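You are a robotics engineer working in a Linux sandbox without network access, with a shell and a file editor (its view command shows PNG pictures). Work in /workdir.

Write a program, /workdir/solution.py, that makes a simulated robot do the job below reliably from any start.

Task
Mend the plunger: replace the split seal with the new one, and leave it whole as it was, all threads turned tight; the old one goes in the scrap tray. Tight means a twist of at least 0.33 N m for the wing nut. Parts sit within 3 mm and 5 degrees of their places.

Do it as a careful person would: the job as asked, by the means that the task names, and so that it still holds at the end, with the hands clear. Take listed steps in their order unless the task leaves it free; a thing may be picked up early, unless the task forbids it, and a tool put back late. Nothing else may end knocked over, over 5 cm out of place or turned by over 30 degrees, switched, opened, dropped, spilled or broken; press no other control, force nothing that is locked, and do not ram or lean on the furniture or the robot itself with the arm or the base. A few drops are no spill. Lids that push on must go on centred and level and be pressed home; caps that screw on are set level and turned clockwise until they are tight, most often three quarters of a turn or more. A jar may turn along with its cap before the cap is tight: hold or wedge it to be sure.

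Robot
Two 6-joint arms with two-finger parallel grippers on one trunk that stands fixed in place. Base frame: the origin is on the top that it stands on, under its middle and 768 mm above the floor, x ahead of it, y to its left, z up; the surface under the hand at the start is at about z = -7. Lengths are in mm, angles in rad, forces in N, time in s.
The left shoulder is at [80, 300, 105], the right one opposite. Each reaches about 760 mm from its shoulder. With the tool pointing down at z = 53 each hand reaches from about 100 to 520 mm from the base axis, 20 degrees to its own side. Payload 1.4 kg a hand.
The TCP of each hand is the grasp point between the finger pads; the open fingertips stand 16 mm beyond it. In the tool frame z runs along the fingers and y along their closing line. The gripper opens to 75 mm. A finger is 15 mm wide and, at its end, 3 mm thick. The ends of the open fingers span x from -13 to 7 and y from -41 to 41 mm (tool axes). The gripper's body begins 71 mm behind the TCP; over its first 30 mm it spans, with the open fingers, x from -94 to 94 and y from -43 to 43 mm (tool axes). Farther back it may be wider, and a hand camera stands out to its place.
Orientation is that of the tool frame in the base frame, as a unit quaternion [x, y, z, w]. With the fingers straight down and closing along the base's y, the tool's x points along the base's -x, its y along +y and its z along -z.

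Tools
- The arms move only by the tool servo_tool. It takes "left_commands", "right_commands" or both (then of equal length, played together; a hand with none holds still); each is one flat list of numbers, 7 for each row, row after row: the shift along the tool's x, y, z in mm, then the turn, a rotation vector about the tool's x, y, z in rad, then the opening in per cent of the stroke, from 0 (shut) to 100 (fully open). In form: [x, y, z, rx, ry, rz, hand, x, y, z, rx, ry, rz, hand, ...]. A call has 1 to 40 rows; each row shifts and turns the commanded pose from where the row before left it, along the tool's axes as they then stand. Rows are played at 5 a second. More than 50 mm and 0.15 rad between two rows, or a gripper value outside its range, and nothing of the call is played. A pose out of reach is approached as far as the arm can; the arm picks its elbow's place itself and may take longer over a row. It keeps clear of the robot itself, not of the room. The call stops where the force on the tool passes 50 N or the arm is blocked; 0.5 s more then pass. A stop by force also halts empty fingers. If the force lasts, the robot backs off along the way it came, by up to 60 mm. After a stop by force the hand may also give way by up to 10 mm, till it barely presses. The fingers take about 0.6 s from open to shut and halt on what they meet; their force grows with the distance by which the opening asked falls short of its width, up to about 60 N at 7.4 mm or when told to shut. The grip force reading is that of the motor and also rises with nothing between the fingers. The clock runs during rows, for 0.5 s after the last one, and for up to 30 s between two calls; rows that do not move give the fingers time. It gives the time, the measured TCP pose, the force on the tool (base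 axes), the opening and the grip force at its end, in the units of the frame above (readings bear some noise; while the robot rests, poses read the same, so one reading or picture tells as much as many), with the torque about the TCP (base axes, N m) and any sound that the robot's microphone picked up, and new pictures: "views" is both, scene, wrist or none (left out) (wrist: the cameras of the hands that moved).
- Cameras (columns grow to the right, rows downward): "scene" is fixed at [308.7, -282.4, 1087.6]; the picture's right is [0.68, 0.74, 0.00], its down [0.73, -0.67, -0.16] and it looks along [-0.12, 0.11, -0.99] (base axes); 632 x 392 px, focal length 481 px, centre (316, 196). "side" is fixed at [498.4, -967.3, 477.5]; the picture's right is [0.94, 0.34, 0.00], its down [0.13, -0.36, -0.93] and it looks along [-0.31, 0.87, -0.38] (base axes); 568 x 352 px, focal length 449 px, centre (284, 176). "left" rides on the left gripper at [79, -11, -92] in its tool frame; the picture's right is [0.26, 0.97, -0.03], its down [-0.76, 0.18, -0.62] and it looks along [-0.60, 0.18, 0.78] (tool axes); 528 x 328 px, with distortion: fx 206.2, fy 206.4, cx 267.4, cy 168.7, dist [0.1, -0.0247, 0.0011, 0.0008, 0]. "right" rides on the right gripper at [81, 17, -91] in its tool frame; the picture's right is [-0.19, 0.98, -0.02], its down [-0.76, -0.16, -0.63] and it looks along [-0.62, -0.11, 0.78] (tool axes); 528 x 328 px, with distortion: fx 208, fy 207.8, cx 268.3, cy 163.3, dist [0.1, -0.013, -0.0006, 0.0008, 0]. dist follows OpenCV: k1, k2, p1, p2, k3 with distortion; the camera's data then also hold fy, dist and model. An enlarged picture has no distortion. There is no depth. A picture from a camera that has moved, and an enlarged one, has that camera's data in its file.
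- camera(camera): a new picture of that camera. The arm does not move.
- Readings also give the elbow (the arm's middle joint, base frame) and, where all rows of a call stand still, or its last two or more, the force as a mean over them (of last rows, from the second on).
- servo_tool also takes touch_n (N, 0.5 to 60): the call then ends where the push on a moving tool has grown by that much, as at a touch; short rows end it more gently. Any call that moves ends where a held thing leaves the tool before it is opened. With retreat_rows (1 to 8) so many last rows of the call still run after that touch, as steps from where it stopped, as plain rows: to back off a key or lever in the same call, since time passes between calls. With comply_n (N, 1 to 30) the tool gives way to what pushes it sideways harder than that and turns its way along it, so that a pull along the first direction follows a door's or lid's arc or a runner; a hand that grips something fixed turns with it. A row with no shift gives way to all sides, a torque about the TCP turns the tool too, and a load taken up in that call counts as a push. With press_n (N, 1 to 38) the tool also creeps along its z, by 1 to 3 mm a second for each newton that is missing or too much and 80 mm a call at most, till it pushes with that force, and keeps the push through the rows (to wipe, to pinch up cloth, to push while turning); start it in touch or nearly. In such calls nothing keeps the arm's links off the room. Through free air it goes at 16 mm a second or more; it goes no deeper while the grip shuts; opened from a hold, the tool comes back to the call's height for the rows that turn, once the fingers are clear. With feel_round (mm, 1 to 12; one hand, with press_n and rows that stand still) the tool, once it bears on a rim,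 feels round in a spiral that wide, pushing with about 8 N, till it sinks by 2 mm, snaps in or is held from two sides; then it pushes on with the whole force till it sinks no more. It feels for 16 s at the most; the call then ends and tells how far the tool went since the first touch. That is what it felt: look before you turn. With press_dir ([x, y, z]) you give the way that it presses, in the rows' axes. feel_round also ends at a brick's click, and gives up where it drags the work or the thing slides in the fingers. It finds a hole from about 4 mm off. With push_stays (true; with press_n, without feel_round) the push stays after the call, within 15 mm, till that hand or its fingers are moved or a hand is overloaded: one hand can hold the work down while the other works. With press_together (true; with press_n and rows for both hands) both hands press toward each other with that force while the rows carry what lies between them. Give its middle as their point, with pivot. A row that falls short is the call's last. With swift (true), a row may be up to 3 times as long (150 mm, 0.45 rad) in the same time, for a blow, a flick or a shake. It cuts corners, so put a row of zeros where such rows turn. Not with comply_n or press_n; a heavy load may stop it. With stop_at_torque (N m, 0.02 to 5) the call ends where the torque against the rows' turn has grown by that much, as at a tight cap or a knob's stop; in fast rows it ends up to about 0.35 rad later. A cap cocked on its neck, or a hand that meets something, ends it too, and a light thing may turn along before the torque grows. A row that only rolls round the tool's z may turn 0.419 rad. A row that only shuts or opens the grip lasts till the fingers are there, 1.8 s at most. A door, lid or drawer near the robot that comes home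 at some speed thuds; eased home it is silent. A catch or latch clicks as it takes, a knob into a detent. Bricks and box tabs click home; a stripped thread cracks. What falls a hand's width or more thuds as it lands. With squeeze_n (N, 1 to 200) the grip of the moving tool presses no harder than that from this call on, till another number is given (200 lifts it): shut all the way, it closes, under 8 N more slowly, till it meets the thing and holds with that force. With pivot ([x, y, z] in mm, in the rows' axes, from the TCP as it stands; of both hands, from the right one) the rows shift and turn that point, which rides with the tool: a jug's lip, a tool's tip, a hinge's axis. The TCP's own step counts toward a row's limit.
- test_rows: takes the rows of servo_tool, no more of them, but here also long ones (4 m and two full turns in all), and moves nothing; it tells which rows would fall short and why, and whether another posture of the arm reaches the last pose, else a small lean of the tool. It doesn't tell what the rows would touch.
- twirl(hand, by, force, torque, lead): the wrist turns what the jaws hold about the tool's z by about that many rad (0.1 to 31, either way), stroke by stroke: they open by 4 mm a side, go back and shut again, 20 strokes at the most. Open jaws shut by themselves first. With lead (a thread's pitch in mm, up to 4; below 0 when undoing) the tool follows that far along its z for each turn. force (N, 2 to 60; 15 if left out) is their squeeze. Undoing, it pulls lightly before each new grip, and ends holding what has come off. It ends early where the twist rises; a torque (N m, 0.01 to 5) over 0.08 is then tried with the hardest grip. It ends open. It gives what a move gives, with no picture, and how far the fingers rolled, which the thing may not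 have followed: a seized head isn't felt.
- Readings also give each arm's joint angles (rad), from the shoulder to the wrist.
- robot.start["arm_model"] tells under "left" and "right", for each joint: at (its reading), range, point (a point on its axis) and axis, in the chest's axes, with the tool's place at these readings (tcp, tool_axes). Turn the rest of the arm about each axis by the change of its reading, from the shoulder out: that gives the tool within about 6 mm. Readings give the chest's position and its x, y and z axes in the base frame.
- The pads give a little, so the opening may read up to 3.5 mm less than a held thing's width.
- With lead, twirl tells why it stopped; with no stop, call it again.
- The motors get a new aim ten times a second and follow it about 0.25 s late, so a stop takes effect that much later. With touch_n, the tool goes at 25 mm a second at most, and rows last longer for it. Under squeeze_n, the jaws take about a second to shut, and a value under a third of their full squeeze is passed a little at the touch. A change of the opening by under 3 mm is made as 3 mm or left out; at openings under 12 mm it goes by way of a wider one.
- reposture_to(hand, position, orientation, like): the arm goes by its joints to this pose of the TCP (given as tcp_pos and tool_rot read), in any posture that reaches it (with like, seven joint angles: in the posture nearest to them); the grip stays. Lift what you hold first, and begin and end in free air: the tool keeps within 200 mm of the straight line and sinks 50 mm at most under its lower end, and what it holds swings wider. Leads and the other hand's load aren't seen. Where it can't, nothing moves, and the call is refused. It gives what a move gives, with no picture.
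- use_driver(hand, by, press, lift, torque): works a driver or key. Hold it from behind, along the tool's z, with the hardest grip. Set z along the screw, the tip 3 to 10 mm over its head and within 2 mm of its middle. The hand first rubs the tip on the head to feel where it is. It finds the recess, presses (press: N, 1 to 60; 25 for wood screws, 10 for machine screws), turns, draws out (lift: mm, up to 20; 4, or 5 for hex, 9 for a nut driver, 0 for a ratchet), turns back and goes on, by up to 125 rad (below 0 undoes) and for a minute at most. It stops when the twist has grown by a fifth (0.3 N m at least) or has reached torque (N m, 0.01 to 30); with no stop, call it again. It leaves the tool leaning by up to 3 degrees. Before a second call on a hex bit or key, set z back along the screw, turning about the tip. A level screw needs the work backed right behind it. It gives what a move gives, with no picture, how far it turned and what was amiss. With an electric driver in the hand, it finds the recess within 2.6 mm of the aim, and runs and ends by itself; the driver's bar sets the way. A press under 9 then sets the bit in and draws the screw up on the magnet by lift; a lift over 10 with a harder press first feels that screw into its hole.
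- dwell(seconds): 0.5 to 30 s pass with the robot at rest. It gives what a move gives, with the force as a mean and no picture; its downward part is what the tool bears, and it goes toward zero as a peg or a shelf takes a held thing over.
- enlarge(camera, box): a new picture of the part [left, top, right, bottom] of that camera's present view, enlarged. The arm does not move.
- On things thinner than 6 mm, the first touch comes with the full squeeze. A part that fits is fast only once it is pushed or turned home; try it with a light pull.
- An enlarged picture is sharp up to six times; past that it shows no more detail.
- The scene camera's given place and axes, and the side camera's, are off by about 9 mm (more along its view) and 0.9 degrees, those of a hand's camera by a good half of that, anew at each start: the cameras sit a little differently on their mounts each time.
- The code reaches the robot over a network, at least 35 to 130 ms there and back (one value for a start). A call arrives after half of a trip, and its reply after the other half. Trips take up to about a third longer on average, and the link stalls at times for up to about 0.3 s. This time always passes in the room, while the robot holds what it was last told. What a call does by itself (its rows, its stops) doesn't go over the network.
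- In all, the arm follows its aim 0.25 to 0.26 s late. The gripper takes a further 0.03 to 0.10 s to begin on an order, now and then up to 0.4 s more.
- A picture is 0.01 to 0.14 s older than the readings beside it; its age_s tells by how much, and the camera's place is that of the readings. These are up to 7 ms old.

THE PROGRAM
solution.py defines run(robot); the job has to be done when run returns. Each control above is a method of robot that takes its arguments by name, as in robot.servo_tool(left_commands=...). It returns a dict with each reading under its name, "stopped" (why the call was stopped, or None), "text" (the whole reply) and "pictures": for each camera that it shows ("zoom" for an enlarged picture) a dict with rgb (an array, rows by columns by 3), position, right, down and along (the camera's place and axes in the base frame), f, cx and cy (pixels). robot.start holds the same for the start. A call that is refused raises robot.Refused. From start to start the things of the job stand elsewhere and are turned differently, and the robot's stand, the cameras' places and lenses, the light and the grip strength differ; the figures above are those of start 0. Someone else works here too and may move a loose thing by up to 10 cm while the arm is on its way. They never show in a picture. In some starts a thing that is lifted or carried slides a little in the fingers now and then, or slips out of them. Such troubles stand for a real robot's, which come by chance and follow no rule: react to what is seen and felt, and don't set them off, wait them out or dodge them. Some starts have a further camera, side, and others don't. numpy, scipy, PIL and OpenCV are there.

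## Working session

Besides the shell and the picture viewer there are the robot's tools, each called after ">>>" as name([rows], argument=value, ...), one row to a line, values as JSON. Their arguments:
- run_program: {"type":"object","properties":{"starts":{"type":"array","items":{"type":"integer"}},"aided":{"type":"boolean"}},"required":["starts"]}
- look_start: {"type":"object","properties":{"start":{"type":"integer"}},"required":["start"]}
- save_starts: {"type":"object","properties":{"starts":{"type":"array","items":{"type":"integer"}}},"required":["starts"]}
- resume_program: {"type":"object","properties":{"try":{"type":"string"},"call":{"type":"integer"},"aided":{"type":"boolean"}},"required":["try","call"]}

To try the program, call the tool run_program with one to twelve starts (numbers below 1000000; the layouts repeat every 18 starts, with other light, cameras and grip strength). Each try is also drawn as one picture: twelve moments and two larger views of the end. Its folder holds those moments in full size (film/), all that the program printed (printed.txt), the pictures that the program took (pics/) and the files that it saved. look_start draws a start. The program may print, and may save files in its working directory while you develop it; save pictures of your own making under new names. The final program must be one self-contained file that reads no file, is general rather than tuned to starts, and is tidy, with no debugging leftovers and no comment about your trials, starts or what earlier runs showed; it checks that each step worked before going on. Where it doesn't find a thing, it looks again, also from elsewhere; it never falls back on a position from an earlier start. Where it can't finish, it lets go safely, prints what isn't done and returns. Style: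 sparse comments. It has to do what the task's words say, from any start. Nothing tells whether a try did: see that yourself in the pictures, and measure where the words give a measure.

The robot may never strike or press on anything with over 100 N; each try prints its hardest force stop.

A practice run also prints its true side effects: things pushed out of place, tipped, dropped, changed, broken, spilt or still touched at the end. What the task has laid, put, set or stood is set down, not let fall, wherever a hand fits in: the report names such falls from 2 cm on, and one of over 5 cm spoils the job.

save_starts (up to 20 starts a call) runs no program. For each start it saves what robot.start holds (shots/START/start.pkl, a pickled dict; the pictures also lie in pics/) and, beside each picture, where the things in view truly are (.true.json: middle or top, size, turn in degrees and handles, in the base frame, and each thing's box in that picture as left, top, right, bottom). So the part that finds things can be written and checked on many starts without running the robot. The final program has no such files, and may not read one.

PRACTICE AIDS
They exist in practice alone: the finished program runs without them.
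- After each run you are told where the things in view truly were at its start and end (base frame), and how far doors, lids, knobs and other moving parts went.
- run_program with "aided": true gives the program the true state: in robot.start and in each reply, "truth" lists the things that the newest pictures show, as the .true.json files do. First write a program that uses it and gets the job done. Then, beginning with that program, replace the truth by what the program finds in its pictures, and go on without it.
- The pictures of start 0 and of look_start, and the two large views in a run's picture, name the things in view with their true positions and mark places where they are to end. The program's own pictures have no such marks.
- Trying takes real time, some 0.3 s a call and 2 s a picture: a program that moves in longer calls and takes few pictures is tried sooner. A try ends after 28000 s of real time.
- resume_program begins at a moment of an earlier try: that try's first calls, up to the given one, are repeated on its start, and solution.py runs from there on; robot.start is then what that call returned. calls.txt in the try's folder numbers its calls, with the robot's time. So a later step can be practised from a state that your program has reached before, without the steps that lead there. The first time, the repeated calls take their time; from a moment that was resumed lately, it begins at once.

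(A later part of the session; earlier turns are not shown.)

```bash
        say('inspect', part.name, part.place, six(x[:6]), f'{met:.2f} {part_met:.2f}', 'off seat', six(gap(W @ bench.seat(part), place(x))))  # DEBUG
        if part_met > 0.6:
            part.T = inv(self.arm.T if held else W) @ place(x)
        return W, part_met > 0.6

    def match(self, view, part, poses, reach, spread, yaws=None):
        """The pose of a part within reach of one of these poses, at any yaw, and the share of its edges met."""
        bench = self.bench
        if yaws is None:
            yaws = np.arange(0, 180, 7.5) * DEG if part is bench.nut else [0]
        poses = [T @ spin(a) for T in poses for a in yaws]
        found = [(poses[0], 0.0)]
        for _, k, shift in sweep(view, [[bench.body(part, T)] for T in poses], reach, 1.5)[:3]:
            rough = nudge(poses[k], shift)
            x, met = locate([view], lambda x: [bench.body(part, nudge(rough, x))], spread, (1.5, 0.8))
            found.append((nudge(rough, x), met))
            if met > 0.8:
                break
        return max(found, key=lambda entry: entry[1])

    def in_hand(self, view, part):
        T = self.bench.pose(part)
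        spread = [1.2, 1.2, 1.5, 0.03, 0.03, 0.08 if part is self.bench.nut else 0.001]
        yaws = np.arange(-28, 29, 7) * DEG if part is self.bench.nut else [0]
        found = self.match(view, part, [T], 4, spread, yaws)
        if found[1] < 0.72:
            pads, axis = apply(self.arm.T, 10 * Z), self.arm.T[:3, 1]
            poses = [nudge(about(pads, a * DEG * axis) @ T, dz * Z) for a in range(-90, 91, 10) for dz in (0, -5)]
            found = max(found, self.match(view, part, poses, 12, np.multiply(spread, 2), yaws[::2]), key=lambda e: e[1])
        return found

    def check_grip(self, part):
        """Measure how a part sits in the hand. True if it was made out."""
        view = self.view(self.bench.hull(part, self.bench.pose(part)), 10)
        T, met = self.in_hand(view, part)
        say('held', part.name, six(gap(np.eye(4), pose(R=DOWN) @ inv(self.arm.T) @ T)), f'{met:.2f}')  # DEBUG
        shot('held', view, [self.bench.body(part, T)])  # DEBUG
        if met > 0.6:
            part.T = inv(self.arm.T) @ T
        return met > 0.6

    def sight(self, part):
        """Measure a part that lies about where it is thought to. True if it was made out."""
        bench = self.bench
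        view = self.view([bench.middle(part, part.T)], 52)
        view.screens += bench.plunger(bench.W, bench.at(POST))
        spread = [2, 2, 3, 0.015, 0.015, 0.08 if part is bench.nut else 0.001]
        T, met = self.match(view, part, [part.T], 35, spread)
        say('sight', part.name, T[:3, 3], six(gap(part.T, T)), f'{met:.2f}')  # DEBUG
        shot('sight', view, [bench.body(part, T)])  # DEBUG
        if met > 0.6:
            part.put(LYING, T)
        return met > 0.6

    def sight_tray(self):
        bench = self.bench
        view = self.view(bench.tray_corners(), 30)
        view.screens += bench.plunger(bench.W, bench.at(POST)) + [bench.body(p, bench.pose(p)) for p in bench.at(HELD)]

        def build(x):
            return [Body(TRAY, nudge(bench.tray, x[:3]) @ spin(x[3]), bench.tray_size * (1 + x[4:]))]

        x, met = locate([view], build, [10, 10, 3, 0.03, 0.02, 0.02, 0.08], (8, 4), 2)
        say('sight tray', x, met)  # DEBUG
        shot('sighttray', view, build(x))  # DEBUG
        if met > 0.65:
            bench.tray = nudge(bench.tray, x[:3]) @ spin(x[3])
        return met > 0.65
EOF
cat > src/i_job.py <<'EOF'


# ---------------------------------------------------------------- the job

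ROLLS = np.arange(-105, 106, 15) * DEG
HALF_STROKE = 90 * DEG
SQUEEZE = 40.0
TIGHT = 0.6


class Job:
    def __init__(self, robot):
        self.robot, self.bench = robot, Bench(robot)
        self.planner, self.scene = Planner(self.bench), Scene(robot, self.bench)
        self.arm = self.camera = None

    # ------------------------------------------------------------ finding things

    def survey(self):
        """Find the plunger, the tray and the new seal from above, moving the arms out of the view as needed."""
        bench, scene = self.bench, self.scene
        for attempt in range(7):
            if bench.tray is None:
                scene.find_tray()
            if bench.W is None:
                scene.find_plunger()
            if bench.W is not None and bench.new.place == LOST:
                scene.find_new_seal()
            if attempt and bench.tray is not None and bench.new.place != LOST:
                break
            middle = scene.middle if bench.W is None else bench.W[:3, 3]
            unseen = scene.whole.ground(bench.level)[::4, ::4][(scene.whole.hidden if attempt < 4 else scene.latest)[::4, ::4]]
            unseen = unseen[np.linalg.norm(unseen - middle, axis=1) < 260 + 40 * attempt]
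            arms = sorted(bench.arms, key=lambda arm: arm.radius(middle))[::-1 if attempt % 3 == 2 else 1]
            if len(unseen) and any(self.planner.stand_aside(arm, unseen, scene.eye, 20) for arm in arms[:attempt + 1]):
                scene.refresh()
        if bench.W is None or bench.tray is None:
            raise Trouble("the plunger or the scrap tray is nowhere to be seen")

    def calibrate(self):
        bench, planner = self.bench, self.planner
        self.arm = arm = bench.arm = min(bench.arms, key=lambda arm: arm.radius(bench.W[:3, 3]))
        self.camera, arm.opening = HandCamera(self.robot, bench), STROKE
        self.make_room(bench.W[:3, 3])
        inward = unit((arm.foot - bench.W[:3, 3]) * [1, 1, 0])
        for wish in (0, 75, -75, 0, 40, -40, 90, -90):
            before, known = bench.W, len(self.camera.looks)
            back = 0 if known else np.clip(arm.radius(bench.W[:3, 3]) - 170, 0, 40)
            tips = bench.W[:3, 3] + back * inward + (121 * bench.size[2] + 7 if known else HIGH) * Z
            options = [(arm.upright(tips, roll), 15 * abs(roll / DEG - wish)) for roll in ROLLS]
            planner.travel(arm, planner.choose(arm, options, skip=["plunger"]), ["plunger"] if known else [])
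            if self.camera.study():
                self.scene.align(bench.W @ inv(before))
            if len(self.camera.looks) == 4:
                return
        raise Trouble("the hand camera cannot make the plunger out")

    def make_room(self, place):
        for arm in self.bench.arms:
            if arm is not self.arm:
                self.planner.stand_aside(arm, place[None], pose(place + 1000 * Z), 150)

    def seek(self, part):
        raise Trouble(f"the {part.name} is nowhere to be seen")

    # ------------------------------------------------------------ taking things

    def grasp(self, part, T, roll):
        """The tool's pose for a part that stands at T."""
        return self.arm.upright(T[:3, 3] + part.grip * self.bench.size * Z, roll)

    def wing_roll(self, near):
        """The roll nearest to this one that puts the pads beside the nut's wings."""
        T = self.bench.pose(self.bench.nut)
        return near + wrap(heading(T) - self.arm.chain.bearing(T[:3, 3]) - near, np.pi)

    def close_on(self, part, squeeze=SQUEEZE):
        arm, width = self.arm, part.width * self.bench.size[0]
        arm.jaws(0, squeeze_n=squeeze)
        if not width - 6 < arm.width < width + 2.5:
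            self.let_go(part)
            self.rise(25)
            raise Trouble(f"the fingers missed the {part.name}")

    def let_go(self, part):
        self.arm.jaws(min(max(part.width, 44) * self.bench.size[0] + 14, STROKE))

    def rise(self, by, step=6.0):
        return self.arm.move(nudge(self.arm.goal, by * Z), step)

    def over_post(self, wish=0.0):
        """Bring the empty hand to just above the plunger."""
        arm, bench = self.arm, self.bench
        tips = bench.W[:3, 3] + ((130 if bench.nut.place == POST else STUD_TOP) * bench.size[2] + 6) * Z
        near = norm((apply(arm.T, TIP * Z) - tips)[:2]) < 12
        if near:
            self.rise(max(tips[2] - apply(arm.goal, TIP * Z)[2], 0))
        arm.opening = STROKE
        options = [(arm.upright(tips, roll), 3 * abs(roll - wish) / DEG) for roll in ROLLS]
        self.planner.travel(arm, self.planner.choose(arm, options, (-45, 0, 15), ["plunger"]), ["plunger"] * near)

    def take(self, part):
        """Get a part into the hand, from wherever it is."""
        if part.place == LOST:
            self.seek(part)
        if part.place == POST:
            self.unscrew() if part is self.bench.nut else self.pull_off(part)
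        elif part.place == LYING:
            self.pick_up(part)

    def pull_off(self, part):
        arm = self.arm
        self.over_post()
        W, there = self.camera.inspect(part)
        if not there:
            part.put(LOST, self.bench.pose(part))
            raise Trouble(f"the {part.name} is not on the plunger")
        arm.settle(self.grasp(part, W @ part.T, arm.roll(arm.goal)))
        self.close_on(part)
        self.lift_off(part, W)

    def lift_off(self, part, W):
        arm, bench = self.arm, self.bench
        part.put(HELD, inv(arm.T) @ W @ part.T)
        clear = bench.level + STUD_TOP * bench.size[2] + 8
        for _ in range(3):
            missing = clear - bench.pose(part)[2, 3]
            if missing < 3 or self.rise(min(missing, 55 - (arm.goal - arm.T)[2, 3]), 3):
                break
        self.confirm(part)
        if bench.pose(part)[2, 3] < clear - 6:
            raise Trouble(f"the {part.name} does not come off")

    def confirm(self, part):
        if self.arm.width < 3 or not self.camera.check_grip(part):
            raise Trouble(f"the {part.name} is not in the fingers as it should be")

    def pick_up(self, part):
        arm, bench, planner = self.arm, self.bench, self.planner
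        above = (part.height - part.grip) * bench.size[2] + 14
        self.make_room(part.T[:3, 3])
        arm.opening = min(part.width * bench.size[0] + 18, STROKE)
        for look in range(4):
            rolls = ROLLS
            if part is bench.nut:
                rolls = self.wing_roll(0) + np.array([0, -180, 180]) * DEG
            options = [(self.grasp(part, part.T, roll), (abs(roll) + 3 * bool(look) * abs(roll - arm.roll(arm.T))) / DEG)
                       for roll in rolls]
            T = planner.choose(arm, options, (0, above), [part.name])
            way = gap(arm.T, arm.eased(nudge(T, above * Z)))
            if look and norm(way[:2]) < 15 and norm(way[3:]) < 20 * DEG:
                break
            planner.travel(arm, nudge(T, above * Z))
            if not self.camera.sight(part):
                part.place = LOST
                raise Trouble(f"the {part.name} is not where it was")
        arm.move(nudge(T, (above - 8) * Z))
        arm.settle(T)
        self.close_on(part)
        part.put(HELD, inv(arm.T) @ part.T)
        self.rise(25)
        self.confirm(part)

    # ------------------------------------------------------------ putting things down

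    def holding_poses(self, part, foot):
        """Tool poses that hold a part upright with its foot at that place, with a cost for the roll."""
        upright = self.arm.upright(foot)
        square = levelled(upright @ part.T)[:3, :3]
        return [(pose(foot, rot(Z * roll) @ square) @ inv(part.T), abs(roll) / DEG) for roll in ROLLS]

    def lag(self):
        return (self.arm.T - self.arm.goal)[2, 3]

    def lower(self, T):
        """Go down to about T, till what is held bears on something."""
        arm = self.arm
        stop = arm.move(nudge(T, 7 * Z), 6)
        if not stop:
            arm.settle(nudge(T, 7 * Z), 2)
        for depth in (3, 7, 11, 15, 20, 26):
            before = arm.T[2, 3]
            stop = stop or arm.move(nudge(T, -depth * Z), 2.5)
            if stop:
                raise Trouble(f"the hand was stopped ({stop})")
            if before - arm.T[2, 3] < 1 and self.lag() > 4:
                self.rise(self.lag() - 1.5)
                return
        self.rise(50)
        raise Trouble("nothing is there to set it on")

    def park(self, part):
        """Set the held part down on a bare piece of the bench."""
        arm, bench, planner = self.arm, self.bench, self.planner
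        places = np.array([arm.foot + [r * np.cos(a), r * np.sin(a), bench.level]
                           for r in range(190, 421, 20) for a in np.arange(-100, 101, 4) * DEG])
        room = np.min([self.scene.room(places)] + [solid.distance(places + 8 * Z) for solid in bench.solids()], axis=0)
        costs = (0.3 * np.maximum(95 - room, 0) ** 2 + 0.5 * np.linalg.norm(places - bench.W[:3, 3], axis=1)
                 + np.abs(np.linalg.norm(places - arm.foot, axis=1) - 270))
        options = [(T, cost + costs[k]) for k in np.argsort(costs)[:36:3] if room[k] > 35
                   for T, cost in self.holding_poses(part, places[k])[1::3]]
        T = planner.choose(arm, options, (0, 30))
        say('park room', room[np.argsort(costs)[:36:3]])  # DEBUG
        planner.travel(arm, nudge(T, 25 * Z))
        self.release(part, T)

    def release(self, part, T):
        arm, bench = self.arm, self.bench
        T = arm.eased(T)
        self.lower(nudge(T, ((T @ part.T)[2, 3] - bench.hull(part, T @ part.T)[:, 2].min()) * Z))
        part.put(LYING, levelled(bench.pose(part)))
        arm.jaws(min(arm.width + 12, STROKE))
        self.rise((part.height - part.grip) * bench.size[2] + 22)
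        if not self.camera.sight(part):
            part.place = LOST
            raise Trouble(f"the {part.name} did not stay where it was put")

    def scrap(self, part):
        arm, bench, planner = self.arm, self.bench, self.planner
        self.make_room(bench.tray[:3, 3])
        for look in range(2):
            long_side = bench.tray[:3, int(np.argmax(bench.tray_size[:2] * [128, 106]))]
            options = [(T, cost + 150 * (1 - abs(T[:3, 1] @ long_side)) + 5 * look * norm(gap(arm.T, arm.eased(T))[3:]) / DEG)
                       for T, cost in self.holding_poses(part, bench.tray[:3, 3] + 3 * Z)]
            T = planner.choose(arm, options, (0, 55), ["tray"])
            planner.travel(arm, nudge(T, (48 if look else 70) * Z), ["tray"] * look)
            if not look and not self.camera.sight_tray():
                raise Trouble("the scrap tray is not where it was")
        self.release(part, T)

    # ------------------------------------------------------------ the post and its thread

    def centre_over_stud(self, part, wish):
        """Hold a part level just above the stud. Returns the plunger's pose as seen from there."""
        arm, bench = self.arm, self.bench
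        top = STUD_TOP * bench.size * Z
        options = [(T, 3 * abs(wrap(arm.roll(T) - wish)) / DEG) for T, _ in self.holding_poses(part, apply(bench.W, top))]
        T = self.planner.choose(arm, options, ((part.seat - STUD_TOP) * bench.size[2], 8), ["plunger"])
        self.planner.travel(arm, nudge(T, 10 * Z))
        for _ in range(4):
            W, there = self.camera.inspect(part)
            if not there:
                raise Trouble(f"the {part.name} is not in the fingers as it should be")
            now = bench.pose(part)
            wanted = pose(apply(W, top) + 3 * Z, levelled(now)[:3, :3])
            miss = gap(now, wanted)
            arm.settle(wanted @ inv(part.T), 0.5)
            if norm(miss[:2]) < 2.5 and norm(miss[3:]) < 4 * DEG:
                return W
        raise Trouble(f"the {part.name} cannot be centred")

    def push_home(self, part, W):
        """Push the held part down the post till it stops on its seat."""
        arm, bench = self.arm, self.bench
        seat = (W @ bench.seat(part))[2, 3]
        stop = self.rise(seat - bench.pose(part)[2, 3] - 3, 3)
        while not stop and self.lag() < 42:
            before = arm.T[2, 3]
            stop = self.rise(-6, 3)
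            above = bench.pose(part)[2, 3] - seat
            if above < -2 or (above < 1 and before - arm.T[2, 3] < 0.8):
                break
        say('pushed', bench.pose(part)[2, 3] - seat, self.lag(), arm.force)  # DEBUG
        part.put(POST, nudge(bench.seat(part), max(bench.pose(part)[2, 3] - seat, 0) * Z))
        self.rise(self.lag() - 2)
        self.let_go(part)

    def fit_on(self, part):
        arm, bench = self.arm, self.bench
        if part.place != POST:
            self.take(part)
            self.push_home(part, self.centre_over_stud(part, 0))
        for _ in range(3):
            self.over_post(arm.roll(arm.goal))
            W, there = self.camera.inspect(part, unsure=True)
            if not there:
                part.put(LOST, bench.pose(part))
                break
            if gap(bench.seat(part), part.T)[2] < 1.3:
                return
            arm.settle(self.grasp(part, W @ part.T, arm.roll(arm.goal)))
            self.close_on(part, 60)
            part.put(HELD, inv(arm.T) @ W @ part.T)
            self.push_home(part, W)
        raise Trouble(f"the {part.name} is not on its seat")

    def twist(self, roll, lift=0.0, rate=0.13, **options):
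        """Roll the hand about the stud. With the nut in its grip it follows the thread, pulling by lift."""
        arm, bench, nut = self.arm, self.bench, self.bench.nut
        first, before = arm.roll(arm.goal), arm.roll(arm.T)
        lead = PITCH * bench.size[2] / (2 * np.pi) * (arm.opening == 0)
        axis = bench.W @ pose(nut.T[2, 3] * Z)
        rolls = np.linspace(first, roll, int(abs(roll - first) / rate) + 2)[1:]
        stop = arm.follow([arm.eased(self.grasp(nut, nudge(axis, (lift + lead * (r - before)) * Z), r)) for r in rolls],
                          **options)
        if lead:
            turned = arm.roll(arm.T) - before
            nut.T = nudge(nut.T, [0, 0, lead * turned, 0, 0, turned])
        return stop

    def grip_nut(self, start, squeeze):
        """With the open hand about the nut, go back to near a stroke's start and take the nut by its hub."""
        arm, bench, nut = self.arm, self.bench, self.bench.nut
        near = start - np.sign(start) * 78 * DEG
        self.twist(self.wing_roll(near))
        W, there = self.camera.inspect(nut)
        if not there and not self.camera.inspect(nut, unsure=True)[1]:
            nut.put(LOST, bench.pose(nut))
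            raise Trouble("the wing nut is not on the stud")
        if abs(self.wing_roll(near) - arm.roll(arm.goal)) > 20 * DEG:
            self.twist(self.wing_roll(near))
            W = bench.W
        arm.settle(self.grasp(nut, W @ pose(nut.T[2, 3] * Z), self.wing_roll(near)), 1)
        self.close_on(nut, squeeze)

    def reach_nut(self):
        nut = self.bench.nut
        self.over_post()
        if not self.camera.inspect(nut, unsure=True)[1]:
            nut.put(LOST, self.bench.pose(nut))
            raise Trouble("the wing nut is not on the stud")

    def comes_off(self, pull):
        """Pull lightly on the gripped nut. True, with the nut raised, if no thread holds it."""
        arm, nut = self.arm, self.bench.nut
        before, goal = arm.T[2, 3], nudge(arm.goal, self.lag() * Z)
        arm.move(nudge(goal, pull * Z), 5)
        say('pull', pull, arm.T[2, 3] - before)  # DEBUG
        if arm.T[2, 3] - before > 2 + pull / 12:
            nut.T = nudge(nut.T, (arm.T[2, 3] - before) * Z)
            return True
        arm.move(goal)
        return False

    def unscrew(self):
        bench, nut = self.bench, self.bench.nut
        self.reach_nut()
        first = nut.T[2, 3]
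        for stroke in range(28):
            self.grip_nut(-HALF_STROKE, 60 if stroke < 2 else SQUEEZE)
            idle = max((stroke - 2) * PITCH * bench.size[2] / 2 - (nut.T[2, 3] - first), 0)
            self.twist(HALF_STROKE, 1.5)
            if self.comes_off(min(8 + 6 * idle, 25)):
                self.lift_off(nut, bench.W)
                return
            self.let_go(nut)
        raise Trouble("the wing nut does not come off")

    def start_thread(self):
        arm, bench, nut = self.arm, self.bench, self.bench.nut
        W = self.centre_over_stud(nut, 105 * DEG)
        self.rise(-11, 2)
        depth = apply(W, STUD_TOP * bench.size * Z)[2] - bench.pose(nut)[2, 3]
        say('nut entered', depth, self.lag())  # DEBUG
        if depth < 0.8:
            self.rise(20)
            raise Trouble("the wing nut does not go onto the stud")
        goal, foot = nudge(arm.goal, (self.lag() - 4) * Z), bench.pose(nut)[:3, 3]
        turns = np.linspace(0, -HALF_STROKE - arm.roll(goal), 30)[1:]
        arm.follow([arm.eased(about(foot, a * Z) @ goal) for a in turns], stop_at_torque=0.3)
        nut.put(POST, inv(W) @ bench.pose(nut))
        if self.comes_off(8):  # DEBUG
            say('NOT CAUGHT'); self.rise(-12, 2); self.rise(self.lag() - 1); nut.T[2, 3] = STUD_TOP * bench.size[2] - depth  # DEBUG
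        self.rise(self.lag() - 1)
        self.let_go(nut)

    def screw_on(self):
        arm, bench, nut = self.arm, self.bench, self.bench.nut
        if nut.place == POST:
            self.reach_nut()
        else:
            self.take(nut)
            self.start_thread()
        running = [0.0]
        for _ in range(28):
            self.grip_nut(HALF_STROKE, 60)
            left = gap(bench.seat(nut), nut.T)[2]
            if self.twist(-HALF_STROKE, -1.5, 0.13 if left > 1.6 else 0.04, stop_at_torque=0.3):
                if self.tighten(np.median(running)):
                    break
            else:
                running.append(arm.torque[2])
            self.let_go(nut)
        else:
            raise Trouble("the wing nut does not get tight")
        self.let_go(nut)
        self.reach_nut()
        if gap(bench.seat(nut), nut.T)[2] > 2:
            raise Trouble("the wing nut is tight short of its seat")

    def tighten(self, running):
        """Turn on in small steps. True once the nut bears the tightening torque beyond the running one."""
        arm = self.arm
        while arm.roll(arm.goal) > -HALF_STROKE - 12 * DEG:
            self.twist(arm.roll(arm.goal) - (1.2 if arm.torque[2] - running > 0.25 else 2.5) * DEG, -1)
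            if arm.torque[2] - running > TIGHT:
                self.twist(arm.roll(arm.T) - 0.5 * DEG)
                return True
        self.twist(arm.roll(arm.T) - 0.5 * DEG)
        return False

    # ------------------------------------------------------------ the steps

    def set_aside(self, part):
        self.take(part)
        self.park(part)

    def discard(self, part):
        self.take(part)
        self.scrap(part)

    def withdraw(self):
        bench = self.bench
        self.planner.stand_aside(self.arm, bench.W[None, :3, 3], nudge(bench.W, 1000 * Z), 90)


def run(robot):
    robot = Spy(robot)  # DEBUG
    job = Job(robot)
    bench = job.bench
    steps = [("find the things", job.survey),
             ("measure the plunger", job.calibrate),
             ("take the wing nut off", lambda: job.set_aside(bench.nut)),
             ("take the follower off", lambda: job.set_aside(bench.follower)),
             ("put the split seal in the scrap tray", lambda: job.discard(bench.old)),
             ("fit the new seal", lambda: job.fit_on(bench.new)),
             ("put the follower back", lambda: job.fit_on(bench.follower)),
             ("screw the wing nut tight", job.screw_on),
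             ("withdraw the hand", job.withdraw)]
    for k, (name, step) in enumerate(steps):
        say('STEP', name)  # DEBUG
        try:
            step()
        except Trouble as trouble:
            print(f"Not done: {name}. Reason: {trouble}.")
            return
EOF
cat > tools/mk.sh <<'EOF'
cd /workdir; cat src/a0_debug.py src/[a-z]_*.py "$@" > solution.py; python3 -m py_compile solution.py
EOF
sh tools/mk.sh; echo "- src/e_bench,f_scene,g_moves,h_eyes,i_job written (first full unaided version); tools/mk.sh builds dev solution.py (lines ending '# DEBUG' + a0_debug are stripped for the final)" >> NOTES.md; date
```

```text
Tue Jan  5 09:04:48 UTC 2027
```

>>> run_program(starts=[14,16,10], aided=true)

```text
start 14: the program ran to its end; ended at 12 s after 24 calls; force stops 0; side effects: none; picture: runs/012_start14/film.png
truly, at the start (base frame, mm): new seal middle [215.0, -244.0, 3.0], turned -107.0 degrees; brass follower middle [220.0, -67.0, 70.0], turned -96.0 degrees; wing nut middle [220.0, -67.0, 90.0], turned -96.0 degrees; split seal middle [220.0, -67.0, 63.0], turned -96.0 degrees; pump scrap top [158.0, 85.0, -1.0], turned -118.0 degrees; soap box middle [618.0, 258.0, 22.0], turned -52.0 degrees; leaflet middle [534.0, -60.0, 116.0], turned -80.0 degrees; pump barrel middle [464.0, -580.0, 118.0], turned -123.0 degrees; mosquito coil box middle [664.0, 386.0, 13.0], turned -78.0 degrees; scrap tray middle [158.0, 85.0, 6.0], turned -118.0 degrees
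truly, at the end (base frame, mm): new seal middle [215.0, -244.0, 3.0], turned -107.0 degrees; brass follower middle [220.0, -67.0, 70.0], turned -96.0 degrees; wing nut middle [220.0, -67.0, 90.0], turned -96.0 degrees; split seal middle [220.0, -67.0, 63.0], turned -96.0 degrees; pump scrap top [158.0, 85.0, -1.0], turned -118.0 degrees; soap box middle [618.0, 258.0, 22.0], turned -52.0 degrees; mosquito coil box middle [664.0, 386.0, 13.0], turned -78.0 degrees; pump barrel middle [464.0, -580.0, 118.0], turned -123.0 degrees; scrap tray middle [158.0, 85.0, 6.0], turned -118.0 degrees; leaflet middle [534.0, -60.0, 116.0], turned -80.0 degrees
Not done: measure the plunger. Reason: the place is out of the arm's reach.

start 16: the program ran to its end; ended at 293 s after 171 calls; force stops 0; side effects: pump cup old is still touched; picture: runs/012_start16/film.png
truly, at the start (base frame, mm): new seal middle [205.0, -226.0, 6.0], turned 170.0 degrees; brass follower middle [265.0, -31.0, 82.0], turned -87.0 degrees; wing nut middle [265.0, -31.0, 105.0], turned 68.0 degrees; split seal middle [265.0, -31.0, 74.0], turned -87.0 degrees; pump scrap top [306.0, 236.0, 2.0], turned -89.0 degrees; scrap tray middle [306.0, 236.0, 11.0], turned -89.0 degrees; soap box middle [714.0, 347.0, 28.0], turned -41.0 degrees; leaflet middle [591.0, 18.0, 132.0], turned -88.0 degrees; pump barrel middle [690.0, -442.0, 140.0], turned 175.0 degrees; mosquito coil box middle [719.0, 523.0, 62.0], turned -46.0 degrees
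truly, at the end (base frame, mm): new seal middle [205.0, -226.0, 6.0], turned 170.0 degrees; brass follower middle [128.0, -77.0, 10.0], turned -66.0 degrees; wing nut middle [333.0, -225.0, 7.0], turned 16.0 degrees; split seal middle [299.0, 220.0, 76.0], turned 180.0 degrees; pump scrap top [306.0, 236.0, 2.0], turned -89.0 degrees; scrap tray middle [306.0, 236.0, 11.0], turned -89.0 degrees; leaflet middle [591.0, 18.0, 132.0], turned -88.0 degrees; soap box middle [714.0, 347.0, 28.0], turned -41.0 degrees
Not done: put the split seal in the scrap tray. Reason: the scrap tray is not where it was.

start 10: the program ran to its end; ended at 251 s after 144 calls; force stops 0; side effects: the hand isn't clear of pump follower; picture: runs/012_start10/film.png
truly, at the start (base frame, mm): new seal middle [366.0, -232.0, 4.0], turned 133.0 degrees; brass follower middle [294.0, -154.0, 78.0], turned -46.0 degrees; wing nut middle [294.0, -154.0, 102.0], turned 113.0 degrees; split seal middle [294.0, -154.0, 70.0], turned -46.0 degrees; pump scrap top [226.0, 89.0, 0.0], turned -3.0 degrees; soap box middle [407.0, 404.0, 48.0], turned -112.0 degrees; scrap tray middle [226.0, 89.0, 9.0], turned -3.0 degrees; leaflet middle [555.0, -41.0, 129.0], turned -48.0 degrees; mosquito coil box middle [238.0, 596.0, 16.0], turned -38.0 degrees
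truly, at the end (base frame, mm): new seal middle [366.0, -232.0, 4.0], turned 133.0 degrees; brass follower middle [294.0, -154.0, 78.0], turned -46.0 degrees; wing nut middle [333.0, -355.0, 6.0], turned 169.0 degrees; split seal middle [294.0, -154.0, 70.0], turned -44.0 degrees; pump scrap top [226.0, 89.0, 0.0], turned -3.0 degrees; soap box middle [407.0, 404.0, 48.0], turned -112.0 degrees; scrap tray middle [226.0, 89.0, 9.0], turned -3.0 degrees; leaflet middle [555.0, -41.0, 129.0], turned -48.0 degrees; mosquito coil box middle [238.0, 596.0, 16.0], turned -38.0 degrees
Not done: take the follower off. Reason: the fingers missed the follower.
```

```bash
cd /workdir && wc -l src/*.py && ls runs tools
```

```text
   38 src/a0_debug.py
  118 src/a_math.py
  281 src/b_edges.py
   60 src/c_shapes.py
  192 src/d_arm.py
   90 src/e_bench.py
  216 src/f_scene.py
   98 src/g_moves.py
  200 src/h_eyes.py
  436 src/i_job.py
 1729 total
runs:
002_start0
004_start16
006_start10
006_start14
006_start15
006_start16
007_start14
008_start14
009_start14
009_start16
010_start14
010_start16
011_start14
012_start10
012_start14
012_start16

tools:
dims.py
dims2.py
fing.py
kinfit.py
lg.sh
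lib.py
logs.py
mk.sh
montage.py
sub.py
t1.py
t2.py
t3.py
t4.py
t5.py
t6.py
t7.py
t8.py
truths.py
```

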